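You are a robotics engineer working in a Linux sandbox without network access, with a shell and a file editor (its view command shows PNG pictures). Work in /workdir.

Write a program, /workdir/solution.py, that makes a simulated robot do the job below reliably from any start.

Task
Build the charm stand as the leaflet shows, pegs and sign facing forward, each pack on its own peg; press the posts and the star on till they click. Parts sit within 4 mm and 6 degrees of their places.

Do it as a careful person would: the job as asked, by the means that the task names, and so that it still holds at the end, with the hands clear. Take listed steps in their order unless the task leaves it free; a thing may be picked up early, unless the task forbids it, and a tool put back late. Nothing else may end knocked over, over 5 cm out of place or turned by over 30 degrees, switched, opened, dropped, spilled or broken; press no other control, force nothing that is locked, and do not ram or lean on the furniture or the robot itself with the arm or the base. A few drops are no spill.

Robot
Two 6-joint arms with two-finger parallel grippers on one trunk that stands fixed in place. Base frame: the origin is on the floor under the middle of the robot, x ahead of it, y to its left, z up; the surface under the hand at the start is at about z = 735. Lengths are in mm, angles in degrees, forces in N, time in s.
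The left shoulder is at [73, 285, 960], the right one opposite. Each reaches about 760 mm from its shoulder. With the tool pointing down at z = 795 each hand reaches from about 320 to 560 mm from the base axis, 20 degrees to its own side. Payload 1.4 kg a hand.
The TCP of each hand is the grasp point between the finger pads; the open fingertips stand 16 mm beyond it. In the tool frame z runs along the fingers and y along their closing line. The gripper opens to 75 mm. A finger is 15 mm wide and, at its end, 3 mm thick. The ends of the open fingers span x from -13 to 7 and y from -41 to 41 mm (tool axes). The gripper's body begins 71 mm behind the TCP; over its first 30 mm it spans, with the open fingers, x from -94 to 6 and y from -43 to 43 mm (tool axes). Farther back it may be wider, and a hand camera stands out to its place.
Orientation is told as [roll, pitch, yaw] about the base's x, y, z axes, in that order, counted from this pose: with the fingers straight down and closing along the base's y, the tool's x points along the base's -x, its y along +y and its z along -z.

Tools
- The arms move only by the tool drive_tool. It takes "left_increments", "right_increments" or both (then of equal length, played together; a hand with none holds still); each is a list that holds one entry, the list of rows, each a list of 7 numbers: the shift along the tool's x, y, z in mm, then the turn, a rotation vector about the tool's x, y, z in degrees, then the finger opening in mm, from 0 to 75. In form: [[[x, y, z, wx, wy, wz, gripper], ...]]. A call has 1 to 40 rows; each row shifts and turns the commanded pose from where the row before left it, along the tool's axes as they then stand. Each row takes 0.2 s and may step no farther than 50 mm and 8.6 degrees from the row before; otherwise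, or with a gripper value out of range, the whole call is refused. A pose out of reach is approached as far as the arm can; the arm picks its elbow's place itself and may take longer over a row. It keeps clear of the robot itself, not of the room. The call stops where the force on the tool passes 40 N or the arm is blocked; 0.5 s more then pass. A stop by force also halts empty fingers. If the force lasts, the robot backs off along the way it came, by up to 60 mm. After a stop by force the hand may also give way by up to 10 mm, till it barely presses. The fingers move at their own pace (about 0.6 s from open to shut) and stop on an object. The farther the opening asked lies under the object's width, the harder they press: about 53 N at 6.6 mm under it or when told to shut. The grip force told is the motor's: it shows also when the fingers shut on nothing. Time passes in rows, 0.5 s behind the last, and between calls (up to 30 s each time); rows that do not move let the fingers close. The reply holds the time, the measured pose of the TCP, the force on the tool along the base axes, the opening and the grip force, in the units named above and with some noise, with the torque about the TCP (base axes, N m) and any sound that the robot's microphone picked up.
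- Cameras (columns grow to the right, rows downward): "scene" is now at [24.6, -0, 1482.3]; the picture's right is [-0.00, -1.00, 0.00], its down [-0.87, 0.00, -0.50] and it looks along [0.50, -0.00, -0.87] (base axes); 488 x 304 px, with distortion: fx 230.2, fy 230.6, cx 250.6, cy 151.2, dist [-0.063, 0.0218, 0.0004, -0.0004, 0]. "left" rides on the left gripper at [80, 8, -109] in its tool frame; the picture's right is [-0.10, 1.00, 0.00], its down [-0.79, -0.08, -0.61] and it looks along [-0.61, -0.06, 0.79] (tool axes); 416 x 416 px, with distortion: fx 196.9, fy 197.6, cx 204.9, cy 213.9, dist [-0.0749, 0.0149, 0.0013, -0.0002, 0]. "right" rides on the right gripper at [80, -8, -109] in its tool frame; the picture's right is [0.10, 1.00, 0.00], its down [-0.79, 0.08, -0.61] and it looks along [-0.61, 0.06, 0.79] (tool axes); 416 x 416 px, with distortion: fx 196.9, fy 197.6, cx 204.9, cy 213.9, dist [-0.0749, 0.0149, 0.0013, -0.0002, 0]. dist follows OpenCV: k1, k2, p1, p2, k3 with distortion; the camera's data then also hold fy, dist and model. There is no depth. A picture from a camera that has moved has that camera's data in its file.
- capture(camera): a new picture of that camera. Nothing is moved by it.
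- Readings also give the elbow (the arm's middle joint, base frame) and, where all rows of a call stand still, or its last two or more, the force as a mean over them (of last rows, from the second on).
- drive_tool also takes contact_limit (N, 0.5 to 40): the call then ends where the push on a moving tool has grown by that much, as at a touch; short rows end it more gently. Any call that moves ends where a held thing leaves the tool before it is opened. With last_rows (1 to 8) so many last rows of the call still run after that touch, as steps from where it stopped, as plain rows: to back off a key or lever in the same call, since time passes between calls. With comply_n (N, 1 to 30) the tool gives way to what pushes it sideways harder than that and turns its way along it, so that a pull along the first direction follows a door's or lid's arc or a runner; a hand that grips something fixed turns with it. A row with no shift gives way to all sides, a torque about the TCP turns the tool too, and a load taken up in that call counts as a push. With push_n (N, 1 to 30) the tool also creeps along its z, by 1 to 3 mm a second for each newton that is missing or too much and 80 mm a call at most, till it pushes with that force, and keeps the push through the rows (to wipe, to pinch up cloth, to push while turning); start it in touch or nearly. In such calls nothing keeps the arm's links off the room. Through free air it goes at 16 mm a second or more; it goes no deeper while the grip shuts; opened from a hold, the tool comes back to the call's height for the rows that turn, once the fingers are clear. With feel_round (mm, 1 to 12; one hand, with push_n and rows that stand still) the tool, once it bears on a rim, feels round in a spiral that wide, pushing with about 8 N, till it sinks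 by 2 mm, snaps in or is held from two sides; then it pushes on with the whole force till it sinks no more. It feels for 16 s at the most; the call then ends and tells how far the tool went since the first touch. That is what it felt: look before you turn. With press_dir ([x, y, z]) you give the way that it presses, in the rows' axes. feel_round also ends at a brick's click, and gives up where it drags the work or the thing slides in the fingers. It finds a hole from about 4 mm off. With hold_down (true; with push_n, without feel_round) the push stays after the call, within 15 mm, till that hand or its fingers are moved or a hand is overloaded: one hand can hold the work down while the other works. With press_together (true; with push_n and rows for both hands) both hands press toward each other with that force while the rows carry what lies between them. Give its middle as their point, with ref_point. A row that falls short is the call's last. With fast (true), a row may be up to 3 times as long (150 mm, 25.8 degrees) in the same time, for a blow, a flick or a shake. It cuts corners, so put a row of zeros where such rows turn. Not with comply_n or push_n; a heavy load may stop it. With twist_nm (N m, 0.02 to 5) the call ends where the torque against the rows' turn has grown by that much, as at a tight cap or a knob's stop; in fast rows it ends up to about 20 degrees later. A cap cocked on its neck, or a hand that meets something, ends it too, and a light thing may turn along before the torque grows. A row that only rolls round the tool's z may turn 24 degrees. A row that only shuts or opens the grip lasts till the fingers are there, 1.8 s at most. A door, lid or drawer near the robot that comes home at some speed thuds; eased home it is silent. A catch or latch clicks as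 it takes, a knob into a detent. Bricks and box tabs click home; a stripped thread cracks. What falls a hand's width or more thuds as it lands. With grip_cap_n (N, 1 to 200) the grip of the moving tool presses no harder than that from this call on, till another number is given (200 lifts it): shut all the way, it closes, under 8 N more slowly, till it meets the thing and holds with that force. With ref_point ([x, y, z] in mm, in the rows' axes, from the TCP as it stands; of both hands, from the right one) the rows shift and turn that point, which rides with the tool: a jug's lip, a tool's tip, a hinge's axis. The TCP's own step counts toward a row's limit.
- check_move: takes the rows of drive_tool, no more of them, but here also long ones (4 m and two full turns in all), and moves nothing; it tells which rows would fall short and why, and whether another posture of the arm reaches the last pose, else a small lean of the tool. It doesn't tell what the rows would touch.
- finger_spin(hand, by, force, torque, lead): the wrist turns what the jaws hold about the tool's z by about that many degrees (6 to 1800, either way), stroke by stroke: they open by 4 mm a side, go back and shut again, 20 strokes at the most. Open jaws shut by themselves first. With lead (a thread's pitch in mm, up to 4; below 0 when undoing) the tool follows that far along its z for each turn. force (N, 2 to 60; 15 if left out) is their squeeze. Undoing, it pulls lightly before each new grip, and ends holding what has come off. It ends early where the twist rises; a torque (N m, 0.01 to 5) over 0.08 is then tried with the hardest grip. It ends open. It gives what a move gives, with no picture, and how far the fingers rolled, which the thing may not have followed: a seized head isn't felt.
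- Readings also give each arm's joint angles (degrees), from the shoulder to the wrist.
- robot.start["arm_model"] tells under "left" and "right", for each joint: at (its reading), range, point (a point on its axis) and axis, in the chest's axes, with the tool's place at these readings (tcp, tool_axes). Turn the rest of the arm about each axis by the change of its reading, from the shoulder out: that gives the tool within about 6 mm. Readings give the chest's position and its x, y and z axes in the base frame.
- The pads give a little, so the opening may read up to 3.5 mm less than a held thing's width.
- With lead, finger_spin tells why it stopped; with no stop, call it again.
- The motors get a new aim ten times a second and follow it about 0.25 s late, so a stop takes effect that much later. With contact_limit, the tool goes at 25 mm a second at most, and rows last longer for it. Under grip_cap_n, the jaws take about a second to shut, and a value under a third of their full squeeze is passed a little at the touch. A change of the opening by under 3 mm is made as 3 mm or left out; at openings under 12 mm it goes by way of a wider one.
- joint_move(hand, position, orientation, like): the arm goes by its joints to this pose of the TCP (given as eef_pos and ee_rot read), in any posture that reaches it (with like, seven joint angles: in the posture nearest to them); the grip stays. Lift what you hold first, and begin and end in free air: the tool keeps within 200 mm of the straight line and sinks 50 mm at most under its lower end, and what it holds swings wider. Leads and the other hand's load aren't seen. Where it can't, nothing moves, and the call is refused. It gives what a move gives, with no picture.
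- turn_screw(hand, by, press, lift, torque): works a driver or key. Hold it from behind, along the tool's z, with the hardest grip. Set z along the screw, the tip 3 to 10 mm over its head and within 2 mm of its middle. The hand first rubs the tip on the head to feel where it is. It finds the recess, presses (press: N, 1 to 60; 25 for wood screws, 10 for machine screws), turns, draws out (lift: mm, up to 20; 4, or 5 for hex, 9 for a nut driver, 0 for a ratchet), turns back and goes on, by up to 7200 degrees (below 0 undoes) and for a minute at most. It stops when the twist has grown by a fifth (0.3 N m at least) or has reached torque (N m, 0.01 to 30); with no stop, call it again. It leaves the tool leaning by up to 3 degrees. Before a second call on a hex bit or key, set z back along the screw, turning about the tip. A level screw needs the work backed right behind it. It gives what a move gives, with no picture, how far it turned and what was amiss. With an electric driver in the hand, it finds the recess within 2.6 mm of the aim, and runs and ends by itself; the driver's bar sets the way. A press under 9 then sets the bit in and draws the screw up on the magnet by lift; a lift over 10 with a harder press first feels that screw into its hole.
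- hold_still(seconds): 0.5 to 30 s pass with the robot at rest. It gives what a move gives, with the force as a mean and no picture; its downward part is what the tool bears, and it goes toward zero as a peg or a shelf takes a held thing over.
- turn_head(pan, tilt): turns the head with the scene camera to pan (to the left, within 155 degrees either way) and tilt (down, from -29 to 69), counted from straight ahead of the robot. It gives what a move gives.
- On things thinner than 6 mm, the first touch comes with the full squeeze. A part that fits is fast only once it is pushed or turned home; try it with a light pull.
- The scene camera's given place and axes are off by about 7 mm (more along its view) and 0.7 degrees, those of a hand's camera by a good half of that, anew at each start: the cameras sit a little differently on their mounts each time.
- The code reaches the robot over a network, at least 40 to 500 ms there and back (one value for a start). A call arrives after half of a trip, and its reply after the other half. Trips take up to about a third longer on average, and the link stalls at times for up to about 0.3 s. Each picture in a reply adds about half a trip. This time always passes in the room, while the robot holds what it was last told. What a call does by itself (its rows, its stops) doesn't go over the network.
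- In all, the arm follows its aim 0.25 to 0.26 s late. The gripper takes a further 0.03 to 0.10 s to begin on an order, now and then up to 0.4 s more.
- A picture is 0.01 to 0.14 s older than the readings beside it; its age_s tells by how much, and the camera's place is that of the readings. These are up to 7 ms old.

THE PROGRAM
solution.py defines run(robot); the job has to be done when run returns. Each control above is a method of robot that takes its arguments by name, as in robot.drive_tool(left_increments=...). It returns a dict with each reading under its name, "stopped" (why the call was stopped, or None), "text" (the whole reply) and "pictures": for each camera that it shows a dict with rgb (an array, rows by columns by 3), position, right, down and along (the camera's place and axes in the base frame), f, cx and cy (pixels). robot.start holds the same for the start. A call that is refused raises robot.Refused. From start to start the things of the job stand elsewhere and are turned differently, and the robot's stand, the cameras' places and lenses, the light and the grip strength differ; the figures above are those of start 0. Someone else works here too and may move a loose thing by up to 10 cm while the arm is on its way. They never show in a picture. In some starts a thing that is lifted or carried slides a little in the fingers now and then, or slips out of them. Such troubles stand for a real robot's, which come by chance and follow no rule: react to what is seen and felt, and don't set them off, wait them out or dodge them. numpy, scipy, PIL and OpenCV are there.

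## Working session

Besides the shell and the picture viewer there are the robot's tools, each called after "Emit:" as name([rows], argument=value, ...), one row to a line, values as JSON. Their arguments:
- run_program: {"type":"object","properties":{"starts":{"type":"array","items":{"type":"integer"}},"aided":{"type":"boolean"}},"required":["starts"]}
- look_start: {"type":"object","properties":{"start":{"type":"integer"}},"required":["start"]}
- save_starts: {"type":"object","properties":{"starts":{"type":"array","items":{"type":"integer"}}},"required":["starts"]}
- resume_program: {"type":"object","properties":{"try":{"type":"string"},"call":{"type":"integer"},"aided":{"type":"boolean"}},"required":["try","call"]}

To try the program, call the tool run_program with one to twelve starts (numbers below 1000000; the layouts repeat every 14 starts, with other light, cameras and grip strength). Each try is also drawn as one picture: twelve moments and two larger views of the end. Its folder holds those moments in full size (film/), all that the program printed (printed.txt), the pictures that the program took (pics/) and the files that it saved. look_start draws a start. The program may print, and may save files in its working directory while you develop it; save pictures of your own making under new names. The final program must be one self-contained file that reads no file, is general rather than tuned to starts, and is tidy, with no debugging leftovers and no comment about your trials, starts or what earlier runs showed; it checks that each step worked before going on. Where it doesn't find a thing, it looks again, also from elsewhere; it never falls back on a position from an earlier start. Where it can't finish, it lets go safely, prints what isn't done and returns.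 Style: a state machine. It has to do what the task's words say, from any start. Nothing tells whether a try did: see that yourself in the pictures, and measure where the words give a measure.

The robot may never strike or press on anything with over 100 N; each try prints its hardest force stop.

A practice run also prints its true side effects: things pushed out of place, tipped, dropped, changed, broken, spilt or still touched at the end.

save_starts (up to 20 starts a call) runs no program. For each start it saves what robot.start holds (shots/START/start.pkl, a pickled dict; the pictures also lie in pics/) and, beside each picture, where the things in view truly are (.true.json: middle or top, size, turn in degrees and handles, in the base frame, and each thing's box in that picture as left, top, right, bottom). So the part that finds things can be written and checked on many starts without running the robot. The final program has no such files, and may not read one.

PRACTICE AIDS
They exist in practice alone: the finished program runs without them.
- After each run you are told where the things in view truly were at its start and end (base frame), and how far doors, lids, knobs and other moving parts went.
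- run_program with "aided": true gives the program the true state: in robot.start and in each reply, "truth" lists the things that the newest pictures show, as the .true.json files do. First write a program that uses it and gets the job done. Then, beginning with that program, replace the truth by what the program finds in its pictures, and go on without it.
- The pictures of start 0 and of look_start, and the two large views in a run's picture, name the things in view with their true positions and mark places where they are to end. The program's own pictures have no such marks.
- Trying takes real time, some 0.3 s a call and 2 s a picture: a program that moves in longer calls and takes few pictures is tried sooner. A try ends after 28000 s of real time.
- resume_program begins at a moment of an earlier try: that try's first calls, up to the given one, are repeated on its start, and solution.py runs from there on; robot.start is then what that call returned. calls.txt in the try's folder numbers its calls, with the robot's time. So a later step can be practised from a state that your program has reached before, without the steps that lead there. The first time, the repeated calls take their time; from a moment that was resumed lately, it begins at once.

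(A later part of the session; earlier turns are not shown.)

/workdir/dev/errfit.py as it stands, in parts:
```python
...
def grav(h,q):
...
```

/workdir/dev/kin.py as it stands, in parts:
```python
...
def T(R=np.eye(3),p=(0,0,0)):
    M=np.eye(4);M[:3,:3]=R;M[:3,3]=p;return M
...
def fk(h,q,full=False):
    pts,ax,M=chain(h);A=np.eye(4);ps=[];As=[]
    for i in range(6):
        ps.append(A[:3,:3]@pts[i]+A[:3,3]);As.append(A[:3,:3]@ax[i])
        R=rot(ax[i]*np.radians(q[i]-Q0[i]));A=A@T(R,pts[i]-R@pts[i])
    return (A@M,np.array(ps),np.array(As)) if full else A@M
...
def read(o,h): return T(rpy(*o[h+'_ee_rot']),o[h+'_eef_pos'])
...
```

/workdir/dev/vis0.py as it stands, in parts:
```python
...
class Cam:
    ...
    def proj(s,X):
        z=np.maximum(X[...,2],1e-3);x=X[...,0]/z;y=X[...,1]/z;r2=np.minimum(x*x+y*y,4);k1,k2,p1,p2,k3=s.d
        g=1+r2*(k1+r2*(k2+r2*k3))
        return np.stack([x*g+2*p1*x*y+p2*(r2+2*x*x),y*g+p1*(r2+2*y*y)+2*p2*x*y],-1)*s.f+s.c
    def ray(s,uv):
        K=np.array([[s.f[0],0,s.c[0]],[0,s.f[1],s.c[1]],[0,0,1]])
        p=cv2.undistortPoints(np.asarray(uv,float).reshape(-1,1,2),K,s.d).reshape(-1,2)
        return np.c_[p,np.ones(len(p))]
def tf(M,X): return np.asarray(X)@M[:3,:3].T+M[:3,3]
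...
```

```bash
mkdir -p /workdir/src && cd /workdir/src && cat > a_base.py <<'E'
"""Builds the charm stand: posts, rails, packs, sign and star, in the leaflet's order.

A Kalman filter holds the errors of the arms and cameras and the pose of every part. It is fed by
fitting the parts' edges to each picture. Grips and paths are planned against that belief, and a
state machine takes each part through pick, seat and check.

Lengths are in mm and angles in degrees; a twist is a shift and a rotation vector in radians.
A part's frame has its origin under its middle, x to its back, y to the robot's left and z up.
"""
import itertools
from collections import namedtuple

import cv2
import numpy as np
from scipy.spatial import ConvexHull
from scipy.spatial.transform import Rotation

TABLE = 735.0
DEG = np.pi / 180
X, Y, Z = np.eye(3)


# ---------------------------------------------------------------- geometry

def pose(shift=(0, 0, 0), turn=(0, 0, 0)):
    """Pose from a shift and a rotation vector in degrees."""
    m = np.eye(4)
    m[:3, :3] = cv2.Rodrigues(np.asarray(turn, float) * DEG)[0]
    m[:3, 3] = shift
    return m


def frame(x, y, z, origin=(0, 0, 0)):
    m = np.eye(4)
    m[:3] = np.array([x, y, z, origin], float).T
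    return m


def inv(m):
    return np.linalg.inv(m)


def place(m, points):
    """Points under one pose or a stack of poses."""
    points = np.asarray(points, float)
    shift = m[..., :3, 3] if points.ndim == 1 else m[..., None, :3, 3]
    return points @ np.swapaxes(m[..., :3, :3], -1, -2) + shift


def unit(v):
    return v / np.maximum(np.linalg.norm(v, axis=-1, keepdims=True), 1e-9)


def twisted(m, twist):
    return m @ pose(twist[:3], twist[3:] / DEG)


def twist_between(a, b):
    d = inv(a) @ b
    return np.r_[d[:3, 3], Rotation.from_matrix(d[:3, :3]).as_rotvec()]


def apart(a, b):
    """Distance and angle between two poses."""
    twist = twist_between(a, b)
    return np.linalg.norm(twist[:3]), np.linalg.norm(twist[3:]) / DEG


def line(a, b, step=10.0):
    """Poses on the straight way from a to b, both included."""
    twist = twist_between(a, b)
    count = int(max(np.linalg.norm(twist[:3]), 150 * np.linalg.norm(twist[3:])) / step) + 2
    return np.array([twisted(a, twist * t) for t in np.linspace(0, 1, count)])


def adjoint(m):
    r = m[:3, :3]
    return np.block([[r, np.cross(m[:3, 3], r.T).T], [np.zeros((3, 3)), r]])


def spread(shift, turn):
    """Covariance of a twist from its standard deviations in mm and degrees."""
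    return np.diag(np.r_[np.ones(3) * shift, np.ones(3) * turn * DEG] ** 2)


def yaw_of(m):
    return np.arctan2(m[1, 0] - m[0, 1], m[0, 0] + m[1, 1]) / DEG


def turns_about(axis, angles):
    return Rotation.from_rotvec(np.outer(angles, axis) * DEG).as_matrix()


# ---------------------------------------------------------------- arm kinematics

SIDES = {'left': 1, 'right': -1}
JOINT_LOW = np.array([-148, -88, 14, -88, 2, -118.0])
JOINT_HIGH = np.array([173, 118, 175, 88, 178, 118.0])
JOINT_ZERO = np.array([0, 0, 90, 0, 90, 0.0])
LINK_MASSES = [(1.24, (80, 0, 1092)), (0.85, (200, 0, 1278)), (0.46, (385, 0, 1290)),
               (0.35, (410, 0, 1288)), (0.65, (485, 0, 1280))]
FINGERS_DOWN = frame(-X, Y, -Z)

Posture = namedtuple('Posture', 'tool points axes weight')


def forward(hand, joints):
    """Tool pose, joint axes and gravity torques (N m) for rows of joint angles."""
    side = SIDES[hand]
    joints = np.atleast_2d(joints)
    across = 300 * side * Y
    pivots = np.array([(60, 0, 919), (80, 0, 960), (80, 0, 1224), (325, 0, 1284), (399, 0, 1284),
                       (434, 0, 1284)]) + across
    link = np.tile(np.eye(4), (len(joints), 1, 1))
    points, axes, links = [], [], []
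    for pivot, axis, angles in zip(pivots, (-side * Z, Y, Y, Y, side * Z, -side * X), (joints - JOINT_ZERO).T):
        points.append(place(link, pivot))
        axes.append(link[:, :3, :3] @ axis)
        step = np.tile(np.eye(4), (len(joints), 1, 1))
        step[:, :3, :3] = turns_about(axis, angles)
        step[:, :3, 3] = pivot - step[:, :3, :3] @ pivot
        link = link @ step
        links.append(link)
    points, axes = np.stack(points, 1), np.stack(axes, 1)
    weight = np.zeros((len(joints), 6))
    for i, (mass, centre) in enumerate(LINK_MASSES, 2):
        lever = place(links[i - 1], centre + across)[:, None] - points[:, :i]
        weight[:, :i] += (np.cross(lever, -9.81e-3 * mass * Z) * axes[:, :i]).sum(2)
    return Posture(link @ frame(-Z, Y, X, np.array([565.3, 0, 1240]) + across), points, axes, weight)


def inverse(hand, tools):
    """Joint angles for a stack of tool poses; the elbow is straight where a pose is out of reach."""
    side = SIDES[hand]
    tools = np.reshape(tools, (-1, 4, 4))
    x, z = tools[:, :3, 0], tools[:, :3, 2]
    wrist = tools[:, :3, 3] - 166.3 * z - 44 * x - (60, 300 * side, 960)
    azimuth = np.arctan2(wrist[:, 1], wrist[:, 0])
    out = np.c_[np.cos(azimuth), np.sin(azimuth), 0 * azimuth]
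    left = np.cross(Z, out)
    swing = np.arcsin(np.clip((z * left).sum(1), -1, 1))
    pitch = np.arctan2(-z[:, 2], (z * out).sum(1))
    under = -out * np.sin(pitch)[:, None] - Z * np.cos(pitch)[:, None]
    roll = np.arctan2((x * np.cross(z, under)).sum(1), (x * under).sum(1))
    ahead = np.hypot(wrist[:, 0], wrist[:, 1]) - 20 - 74 * np.cos(pitch)
    above = wrist[:, 2] + 74 * np.sin(pitch)
    upper, fore = 264.0, np.hypot(245, 60)
    bend = np.arccos(np.clip((ahead ** 2 + above ** 2 - upper ** 2 - fore ** 2) / (2 * upper * fore), -1, 1))
    shoulder = np.arctan2(ahead, above) - np.arctan2(fore * np.sin(bend), upper + fore * np.cos(bend))
    elbow = bend + np.arctan2(60, 245)
    flex = (pitch - shoulder - elbow + 1.5 * np.pi) % (2 * np.pi) - np.pi
    return np.c_[-side * azimuth, shoulder, elbow, flex, np.pi / 2 + side * swing, -side * roll] / DEG


def joint_room(joints):
    """Degrees left to the nearest joint limit; a nearly straight elbow counts as one."""
    room = np.minimum(joints - JOINT_LOW, JOINT_HIGH - joints)
    room[..., 2] = np.minimum(room[..., 2], (joints[..., 2] - JOINT_LOW[2] - 8) / 2)
    return room.min(-1)


# ---------------------------------------------------------------- bodies

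FRONT = frame(-Y, Z, -X)
MOST_PLANES = 14


def rectangle(a, b, x=0.0, y=0.0):
    return np.array([(-a, -b), (a, -b), (a, b), (-a, b)]) / 2 + (x, y)


def circle(radius, count=12):
    angles = np.arange(count) * 2 * np.pi / count
    return np.c_[np.cos(angles), np.sin(angles)] * radius * 1.017


def at_height(outline, z):
    return np.c_[outline, np.full(len(outline), z)]


class Body:
    """Convex pieces, with the edges and the spots of colour that a camera can find on them."""

    def __init__(self):
        self.pieces, self.corners, self.rims, self.edges, self.spots = [], [], [], [], []

    def edge(self, a, b, normal, other_normal, rounded=False):
        self.edges.append(np.r_[a, b, normal, other_normal, rounded])

    def loft(self, low, high):
        """A convex piece between two outlines with as many corners each."""
        corners = np.r_[low, high]
        planes = np.unique(ConvexHull(corners).equations.round(4), axis=0)
        self.pieces.append(np.resize(planes, (MOST_PLANES, 4)))
        self.corners.append(corners)
        for a, b in zip(np.r_[low, high, low], np.r_[np.roll(low, 1, 0), np.roll(high, 1, 0), high]):
            self.rims.append(np.linspace(a, b, int(np.linalg.norm(b - a) / 6) + 2))
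        return self

    def block(self, outline, low, high, where=np.eye(4)):
        return self.loft(place(where, at_height(outline, low)), place(where, at_height(outline, high)))

    def prism(self, outline, low, high, where=np.eye(4), rounded=False, based=True):
        """A piece whose edges show; `based` tells whether those round its base do."""
        outline = np.array(outline, float)
        sides = np.roll(outline, -1, 0) - outline
        normals = unit(at_height(sides[:, ::-1] * (1, -1), 0)) @ where[:3, :3].T
        bottom, top = place(where, at_height(outline, low)), place(where, at_height(outline, high))
        for i, normal in enumerate(normals):
            j = (i + 1) % len(outline)
            if based:
                self.edge(bottom[i], bottom[j], normal, -where[:3, 2])
            self.edge(top[i], top[j], normal, where[:3, 2])
            self.edge(bottom[i], top[i], normal, normals[i - 1], rounded)
        return self.block(outline[ConvexHull(outline).vertices], low, high, where)

    def outline(self, outline, where):
        """The border of a label or a hole in a face."""
        corners = place(where, at_height(outline, 0))
        for a, b in zip(corners, np.roll(corners, 1, 0)):
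            self.edge(a, b, where[:3, 2], where[:3, 2])
        return self

    def colour(self, xs, ys, zs):
        """A grid of points inside the body that show its colour from any side."""
        self.spots += list(itertools.product(xs, ys, zs))
        return self

    def done(self):
        self.pieces, self.edges, self.spots = np.array(self.pieces), np.array(self.edges), np.array(self.spots, float)
        self.rims = np.unique(np.vstack(self.rims).round(2), axis=0)
        self.centre = (self.rims.min(0) + self.rims.max(0)) / 2
        self.radius = np.linalg.norm(self.rims - self.centre, axis=1).max()
        return self

    def distance(self, points):
        """How far points in the body's frame lie outside it (at least)."""
        return (np.tensordot(points, self.pieces[..., :3], (-1, -1)) + self.pieces[..., 3]).max(-1).min(-1)


FOOT_TOP, STUD_BACK, STUD_APART = 18.0, 22.0, 112.0
POST_SHOULDER, POST_TOP, RAIL_TOP, SIGN_TOP = 66.0, 94.0, 14.0, 36.0
PEG_APART, PEG_HEIGHT, PEG_TIP, PEG_RADIUS = 66.0, 9.0, -53.0, 2.3
HOLE_TOP = 61.2


def foot_body():
    body = Body().prism(rectangle(98.7, 259), 0, 17.3).colour((-35, 0, 35), np.linspace(-115, 115, 7), [12])
    for side in (-1, 1):
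        body.prism(rectangle(10, 10, STUD_BACK, side * STUD_APART), 17.3, 30.8)
    return body.done()


def post_body():
    body = Body().prism(rectangle(21.8, 21.8), 0, 65.8).prism(rectangle(10, 10), 65.8, 92.5)
    return body.colour((-5, 5), (-5, 5), (8, 24, 42, 58)).colour([0], [0], (74, 86)).done()


def rail_body():
    body = Body().prism(rectangle(22, 250), 0, RAIL_TOP).colour((-3, 3), np.linspace(-94, 94, 9), [10])
    for side in (-1, 1):
        body.outline(rectangle(11.4, 11.4, 0, side * STUD_APART), pose(RAIL_TOP * Z))
        body.outline(rectangle(11.4, 11.4, 0, side * STUD_APART), pose(turn=180 * X))
    for y in (-PEG_APART, 0, PEG_APART):
        body.prism(circle(PEG_RADIUS), 11, -PEG_TIP, pose((0, y, PEG_HEIGHT)) @ FRONT, rounded=True, based=False)
    return body.done()


def sign_body():
    body = Body().prism(rectangle(20, 250), 0, SIGN_TOP).prism(circle(2.7), SIGN_TOP, 43.7, rounded=True)
    return body.colour([0], np.linspace(-115, 115, 9), (6, 31)).done()


def pack_body():
    tab = [(-20, 42), (20, 42), (20, 61), (15, 66), (-15, 66), (-20, 61)]
    hole = [(-5.7, 48), (5.7, 48), (8.7, 52.5), (0, HOLE_TOP), (-8.7, 52.5)]
    body = Body().prism(rectangle(18, 40), 0, 42).prism(tab, -1.3, 1.3, FRONT)
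    body.outline(rectangle(34, 34, 0, 21.2), pose(-9 * X) @ FRONT)
    body.outline(hole, pose(-1.3 * X) @ FRONT).outline(hole, pose(1.3 * X, 180 * Z) @ FRONT)
    return body.colour([0], (-14, 14), (46, 53, 60)).colour((-5, 5), (-12, 0, 12), [41]).colour([-8], [0], [21]).done()


def star_body():
    angles = np.pi / 2 + np.arange(10) * np.pi / 5
    star = np.c_[np.cos(angles), np.sin(angles)] * np.tile([17, 9.2], 5)[:, None] + (0, 21.5)
    body = Body().prism(circle(10), 0, 11.7, rounded=True).prism(star, -4, 4, FRONT)
    return body.colour([0], (-6, 0, 6), (5, 16, 24)).colour([0], [0], [31]).done()


def leaflet_body():
    sheet = pose(turn=27 * Y) @ FRONT
    body = Body().outline(rectangle(420, 297, 0, 148.5), sheet)
    body.block([(0, 0), (193, 0), (135, 264.6)], -210, 210, frame(X, Z, -Y))
    body.spots = list(place(sheet, [(u, v, 0) for u in np.linspace(-195, 195, 7) for v in np.linspace(15, 280, 6)]))
    return body.done()


BODIES = {'foot': foot_body(), 'post': post_body(), 'rail': rail_body(), 'sign': sign_body(),
          'pack': pack_body(), 'star': star_body(), 'leaflet': leaflet_body()}

CAMERA_MOUNTS = {'left': pose((80.4, 7.8, -109.3), (-28.45, -31.39, 91.76)),
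                 'right': pose((80.3, -7.8, -109.6), (-30.56, -27.74, 81.1))}
FINGER_OUTLINES = [[(6.4, 2.6, 16.0), (6.6, 7.4, -12.3), (6.8, 23.7, -51.8)],
                   [(-3.8, -0.05, 16.1), (-17.2, -0.2, 0.4), (-62.3, 3.1, -48.0)]]
FINGER_SECTIONS = [(16, -3.8, 2.6), (-12.3, -29, 7.4), (-52, -66, 24), (-71, -90, 28)]
GRIPPERS = {}


def gripper_body(hand, opening):
    """Fingers, housing, wrist and camera in the tool's frame."""
    key = hand, round(opening)
    if key not in GRIPPERS:
        body = Body()
        for side in (-1, 1):
            def outward(points):
                return (np.array(points, float) + key[1] / 2 * Y) * (1, side, 1)

            sections = [outward([(6.5, 0, z), (6.5, thick, z), (back, thick, z), (back, 0, z)])
                        for z, back, thick in FINGER_SECTIONS]
            for low, high in zip(sections, sections[1:]):
                body.loft(low, high)
            for outline in map(outward, FINGER_OUTLINES):
                for a, b in zip(outline, outline[1:]):
                    body.edge(a + 0.1 * (b - a), b - 0.1 * (b - a), X, -X)
        body.block(rectangle(101, 88, -44), -103, -62)
        body.block(circle(36, 8) - (44, 0), -225, -103)
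        body.block(rectangle(26, 26), -24, -0.5, CAMERA_MOUNTS[hand])
        body.loft(at_height(rectangle(14, 16, -14), -150), place(CAMERA_MOUNTS[hand], [0, 0, -14])
                  + at_height(rectangle(14, 16), 0))
        GRIPPERS[key] = body.done()
    return GRIPPERS[key]
E
cat > /workdir/tmp/t1.py <<'E'
import sys;sys.path[:0]=['/workdir/src','/workdir/dev']
import a_base as A, kin, errfit, numpy as np, pickle, cv2
from vis0 import Cam,tf
for h in A.SIDES:
    q=np.array([[10,20,100,40,70,30.],[-30,40,60,-20,120,-100]])
    p=A.forward(h,q);print(abs(p.tool[1]-kin.fk(h,q[1])).max(),abs(A.inverse(h,p.tool)-q).max(),abs(p.weight[1]-errfit.grav(h,q[1])).max())
print({k:(len(b.rims),len(b.edges),len(b.pieces)) for k,b in A.BODIES.items()},len(A.gripper_body('left',40).rims))
L=[o for o in pickle.load(open('runs/006_start0/log.pkl','rb')) if 'cam' in o]
ims=[]
for i in range(4):
    c=Cam(L[i]['pictures']['right']);M=kin.read(L[i]['at'],'left')
    im=cv2.resize(np.clip((c.rgb[:,:,::-1]/255.)**.7*255,0,255).astype(np.uint8),None,fx=2,fy=2,interpolation=cv2.INTER_CUBIC)
    o=im.copy()
    for p in c.proj(tf(kin.inv(c.T)@M,A.gripper_body('left',L[i]['at']['left_gripper_width']).rims)): cv2.circle(o,tuple(np.round(p*2).astype(int).tolist()),1,(0,0,255),-1)
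    ims.append(o[::-1,::-1][150:])
cv2.imwrite('tmp/a.png',np.vstack([np.hstack(ims[:2]),np.hstack(ims[2:])]))
E
cd /workdir; python3 tmp/t1.py
```

```text
2.2737367544323206e-13 4.618527782440651e-14 3.552713678800501e-15
2.2737367544323206e-13 4.618527782440651e-14 3.552713678800501e-15
{'foot': (300, 36, 3), 'post': (104, 24, 2), 'rail': (516, 100, 4), 'sign': (244, 48, 2), 'pack': (122, 44, 2), 'star': (81, 66, 2), 'leaflet': (468, 4, 1)} 874
```

View /workdir/tmp/a.png

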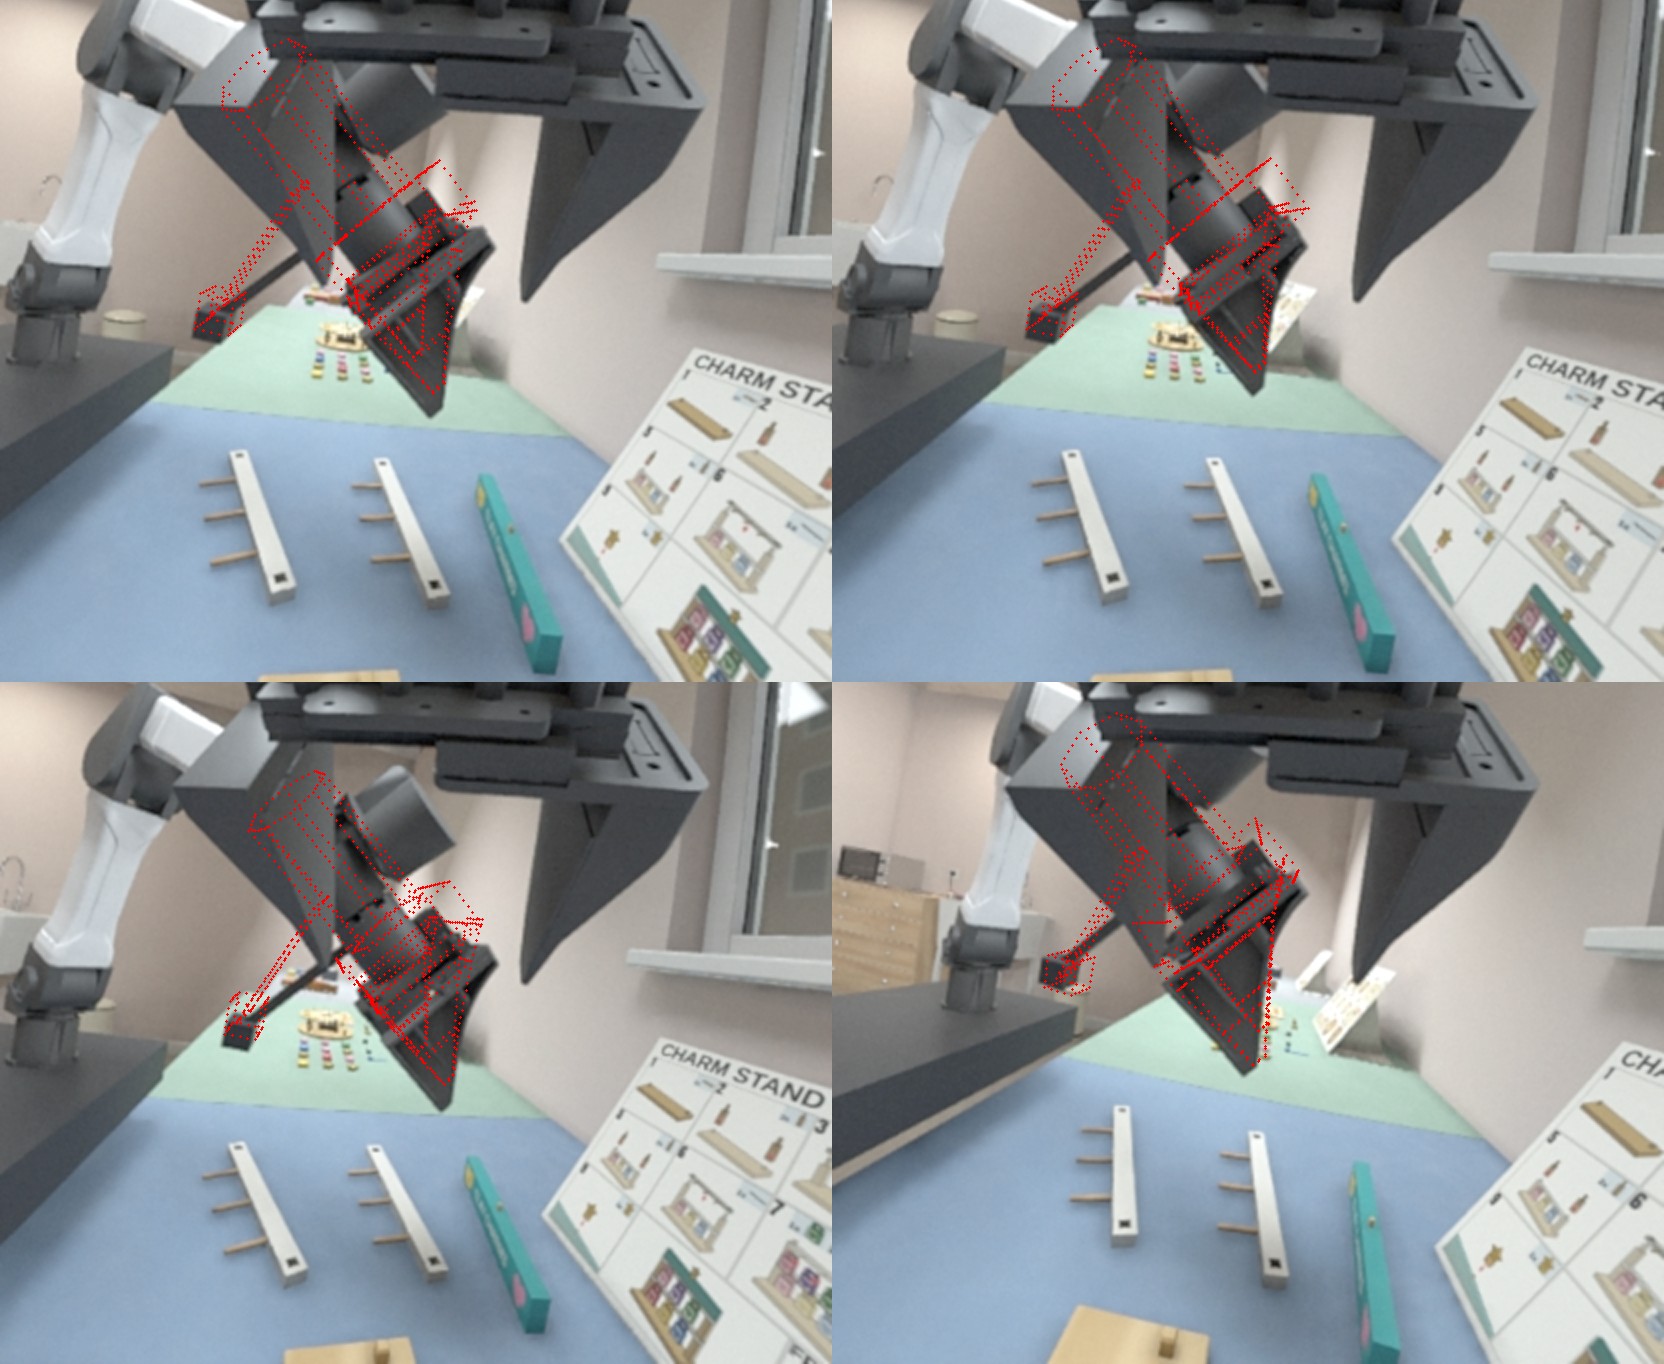

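```bash
cd /workdir; cat > tmp/t2.py <<'E'
import sys;sys.path[:0]=['/workdir/src','/workdir/dev']
from vis0 import *
L=[o for o in pickle.load(open('runs/006_start0/log.pkl','rb')) if 'cam' in o]
def hand(i,p):
    c=Cam(L[i]['pictures']['right']);u=415-(np.array(p)+[0,150])/2;return c.T[:3,3],c.T[:3,:3]@c.ray(u)[0]
sc=Cam(L[4]['pictures']['scene'])
col=sc.rgb[:,250].astype(int).sum(1);r=np.argmin(np.diff(col)[150:])+150.5;print('row',r)
o,d=sc.T[:3,3],sc.T[:3,:3]@sc.ray([250,r])[0]
for p in [(0,468),(100,397),(170,347)]:
    a,b=hand(0,p);t=np.linalg.solve(np.c_[d[[0,2]],-b[[0,2]]],(a-o)[[0,2]]);print('top',a+b*t[1]);x=(a+b*t[1])[0]
for p in [(0,565),(100,452),(170,377)]:
    a,b=hand(0,p);print('low',a+b*(x-a[0])/b[0])
for p in [(260,306),(150,385)]:
    a,b=hand(0,p);print('table front',a+b*(735-a[2])/b[2])
for p in [(420,306),(560,436),(660,505)]:
    a,b=hand(0,p);print('table back',a+b*(735-a[2])/b[2]);xw=(a+b*(735-a[2])/b[2])[0]
for p in [(658,262),(700,275)]:
    a,b=hand(0,p);a2,b2=hand(2,(628,957-682) if p[0]==658 else (680,972-682));t=np.linalg.lstsq(np.c_[b,-b2],a2-a,rcond=None)[0];print('sill',a+b*t[0])
E
python3 tmp/t2.py
```

```text
row 300.5
top [-25.33 337.22 694.5 ]
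top [-25.33 569.94 694.62]
top [-25.29 900.74 695.27]
low [-25.29 337.08 555.51]
low [-25.29 570.62 583.52]
low [-25.29 906.83 609.14]
table front [ 131.29 1328.97  735.  ]
table front [ 78.46 537.23 735.  ]
table back [ 793.63 1498.94  735.  ]
table back [789.74 331.77 735.  ]
table back [822.82 148.39 735.  ]
sill [ 814.05  194.13 1041.57]
sill [ 608.52  -51.93 1040.09]
```

```bash
cd /workdir; sed -i 's/\[150:\])+150.5/[150:270])+150.5/' tmp/t2.py; python3 tmp/t2.py | head -7
```

```text
row 162.5
top [292.76 -87.56 958.03]
top [292.75 -27.97 958.06]
top [292.7   56.9  958.17]
low [292.7  -87.49 922.37]
low [292.7  -27.67 929.54]
low [292.7   58.46 936.1 ]
```

```bash
cd /workdir; sed -i "s/^sc=Cam.*/sc=Cam(pickle.load(open('shots\/12\/start.pkl','rb'))['pictures']['scene'])/; s/\[150:270\])+150.5/[200:270])+200.5/" tmp/t2.py; python3 tmp/t2.py | head -7; python3 - <<'E'
import sys;sys.path[:0]=['/workdir/dev']
from vis0 import *
for s in [4,12,7,13,5]:
    sc=Cam(pickle.load(open(f'shots/{s}/start.pkl','rb'))['pictures']['scene'])
    col=sc.rgb[:,250].astype(int).sum(1);r=np.argmin(np.diff(col)[205:270])+205.5
    o,d=sc.T[:3,3],sc.T[:3,:3]@sc.ray([250,r])[0];print(s,o+d*(860-o[2])/d[2])
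E
```

```text
row 240.5
top [156.85  93.94 845.43]
top [156.83 227.52 845.49]
top [156.77 417.61 845.79]
low [156.77  94.   765.55]
low [156.77 228.08 781.63]
low [156.77 421.11 796.34]
4 [164.42  32.57 860.  ]
12 [153.83 -16.78 860.  ]
7 [172.93  18.73 860.  ]
13 [160.41   5.85 860.  ]
5 [174.17   4.62 860.  ]
```

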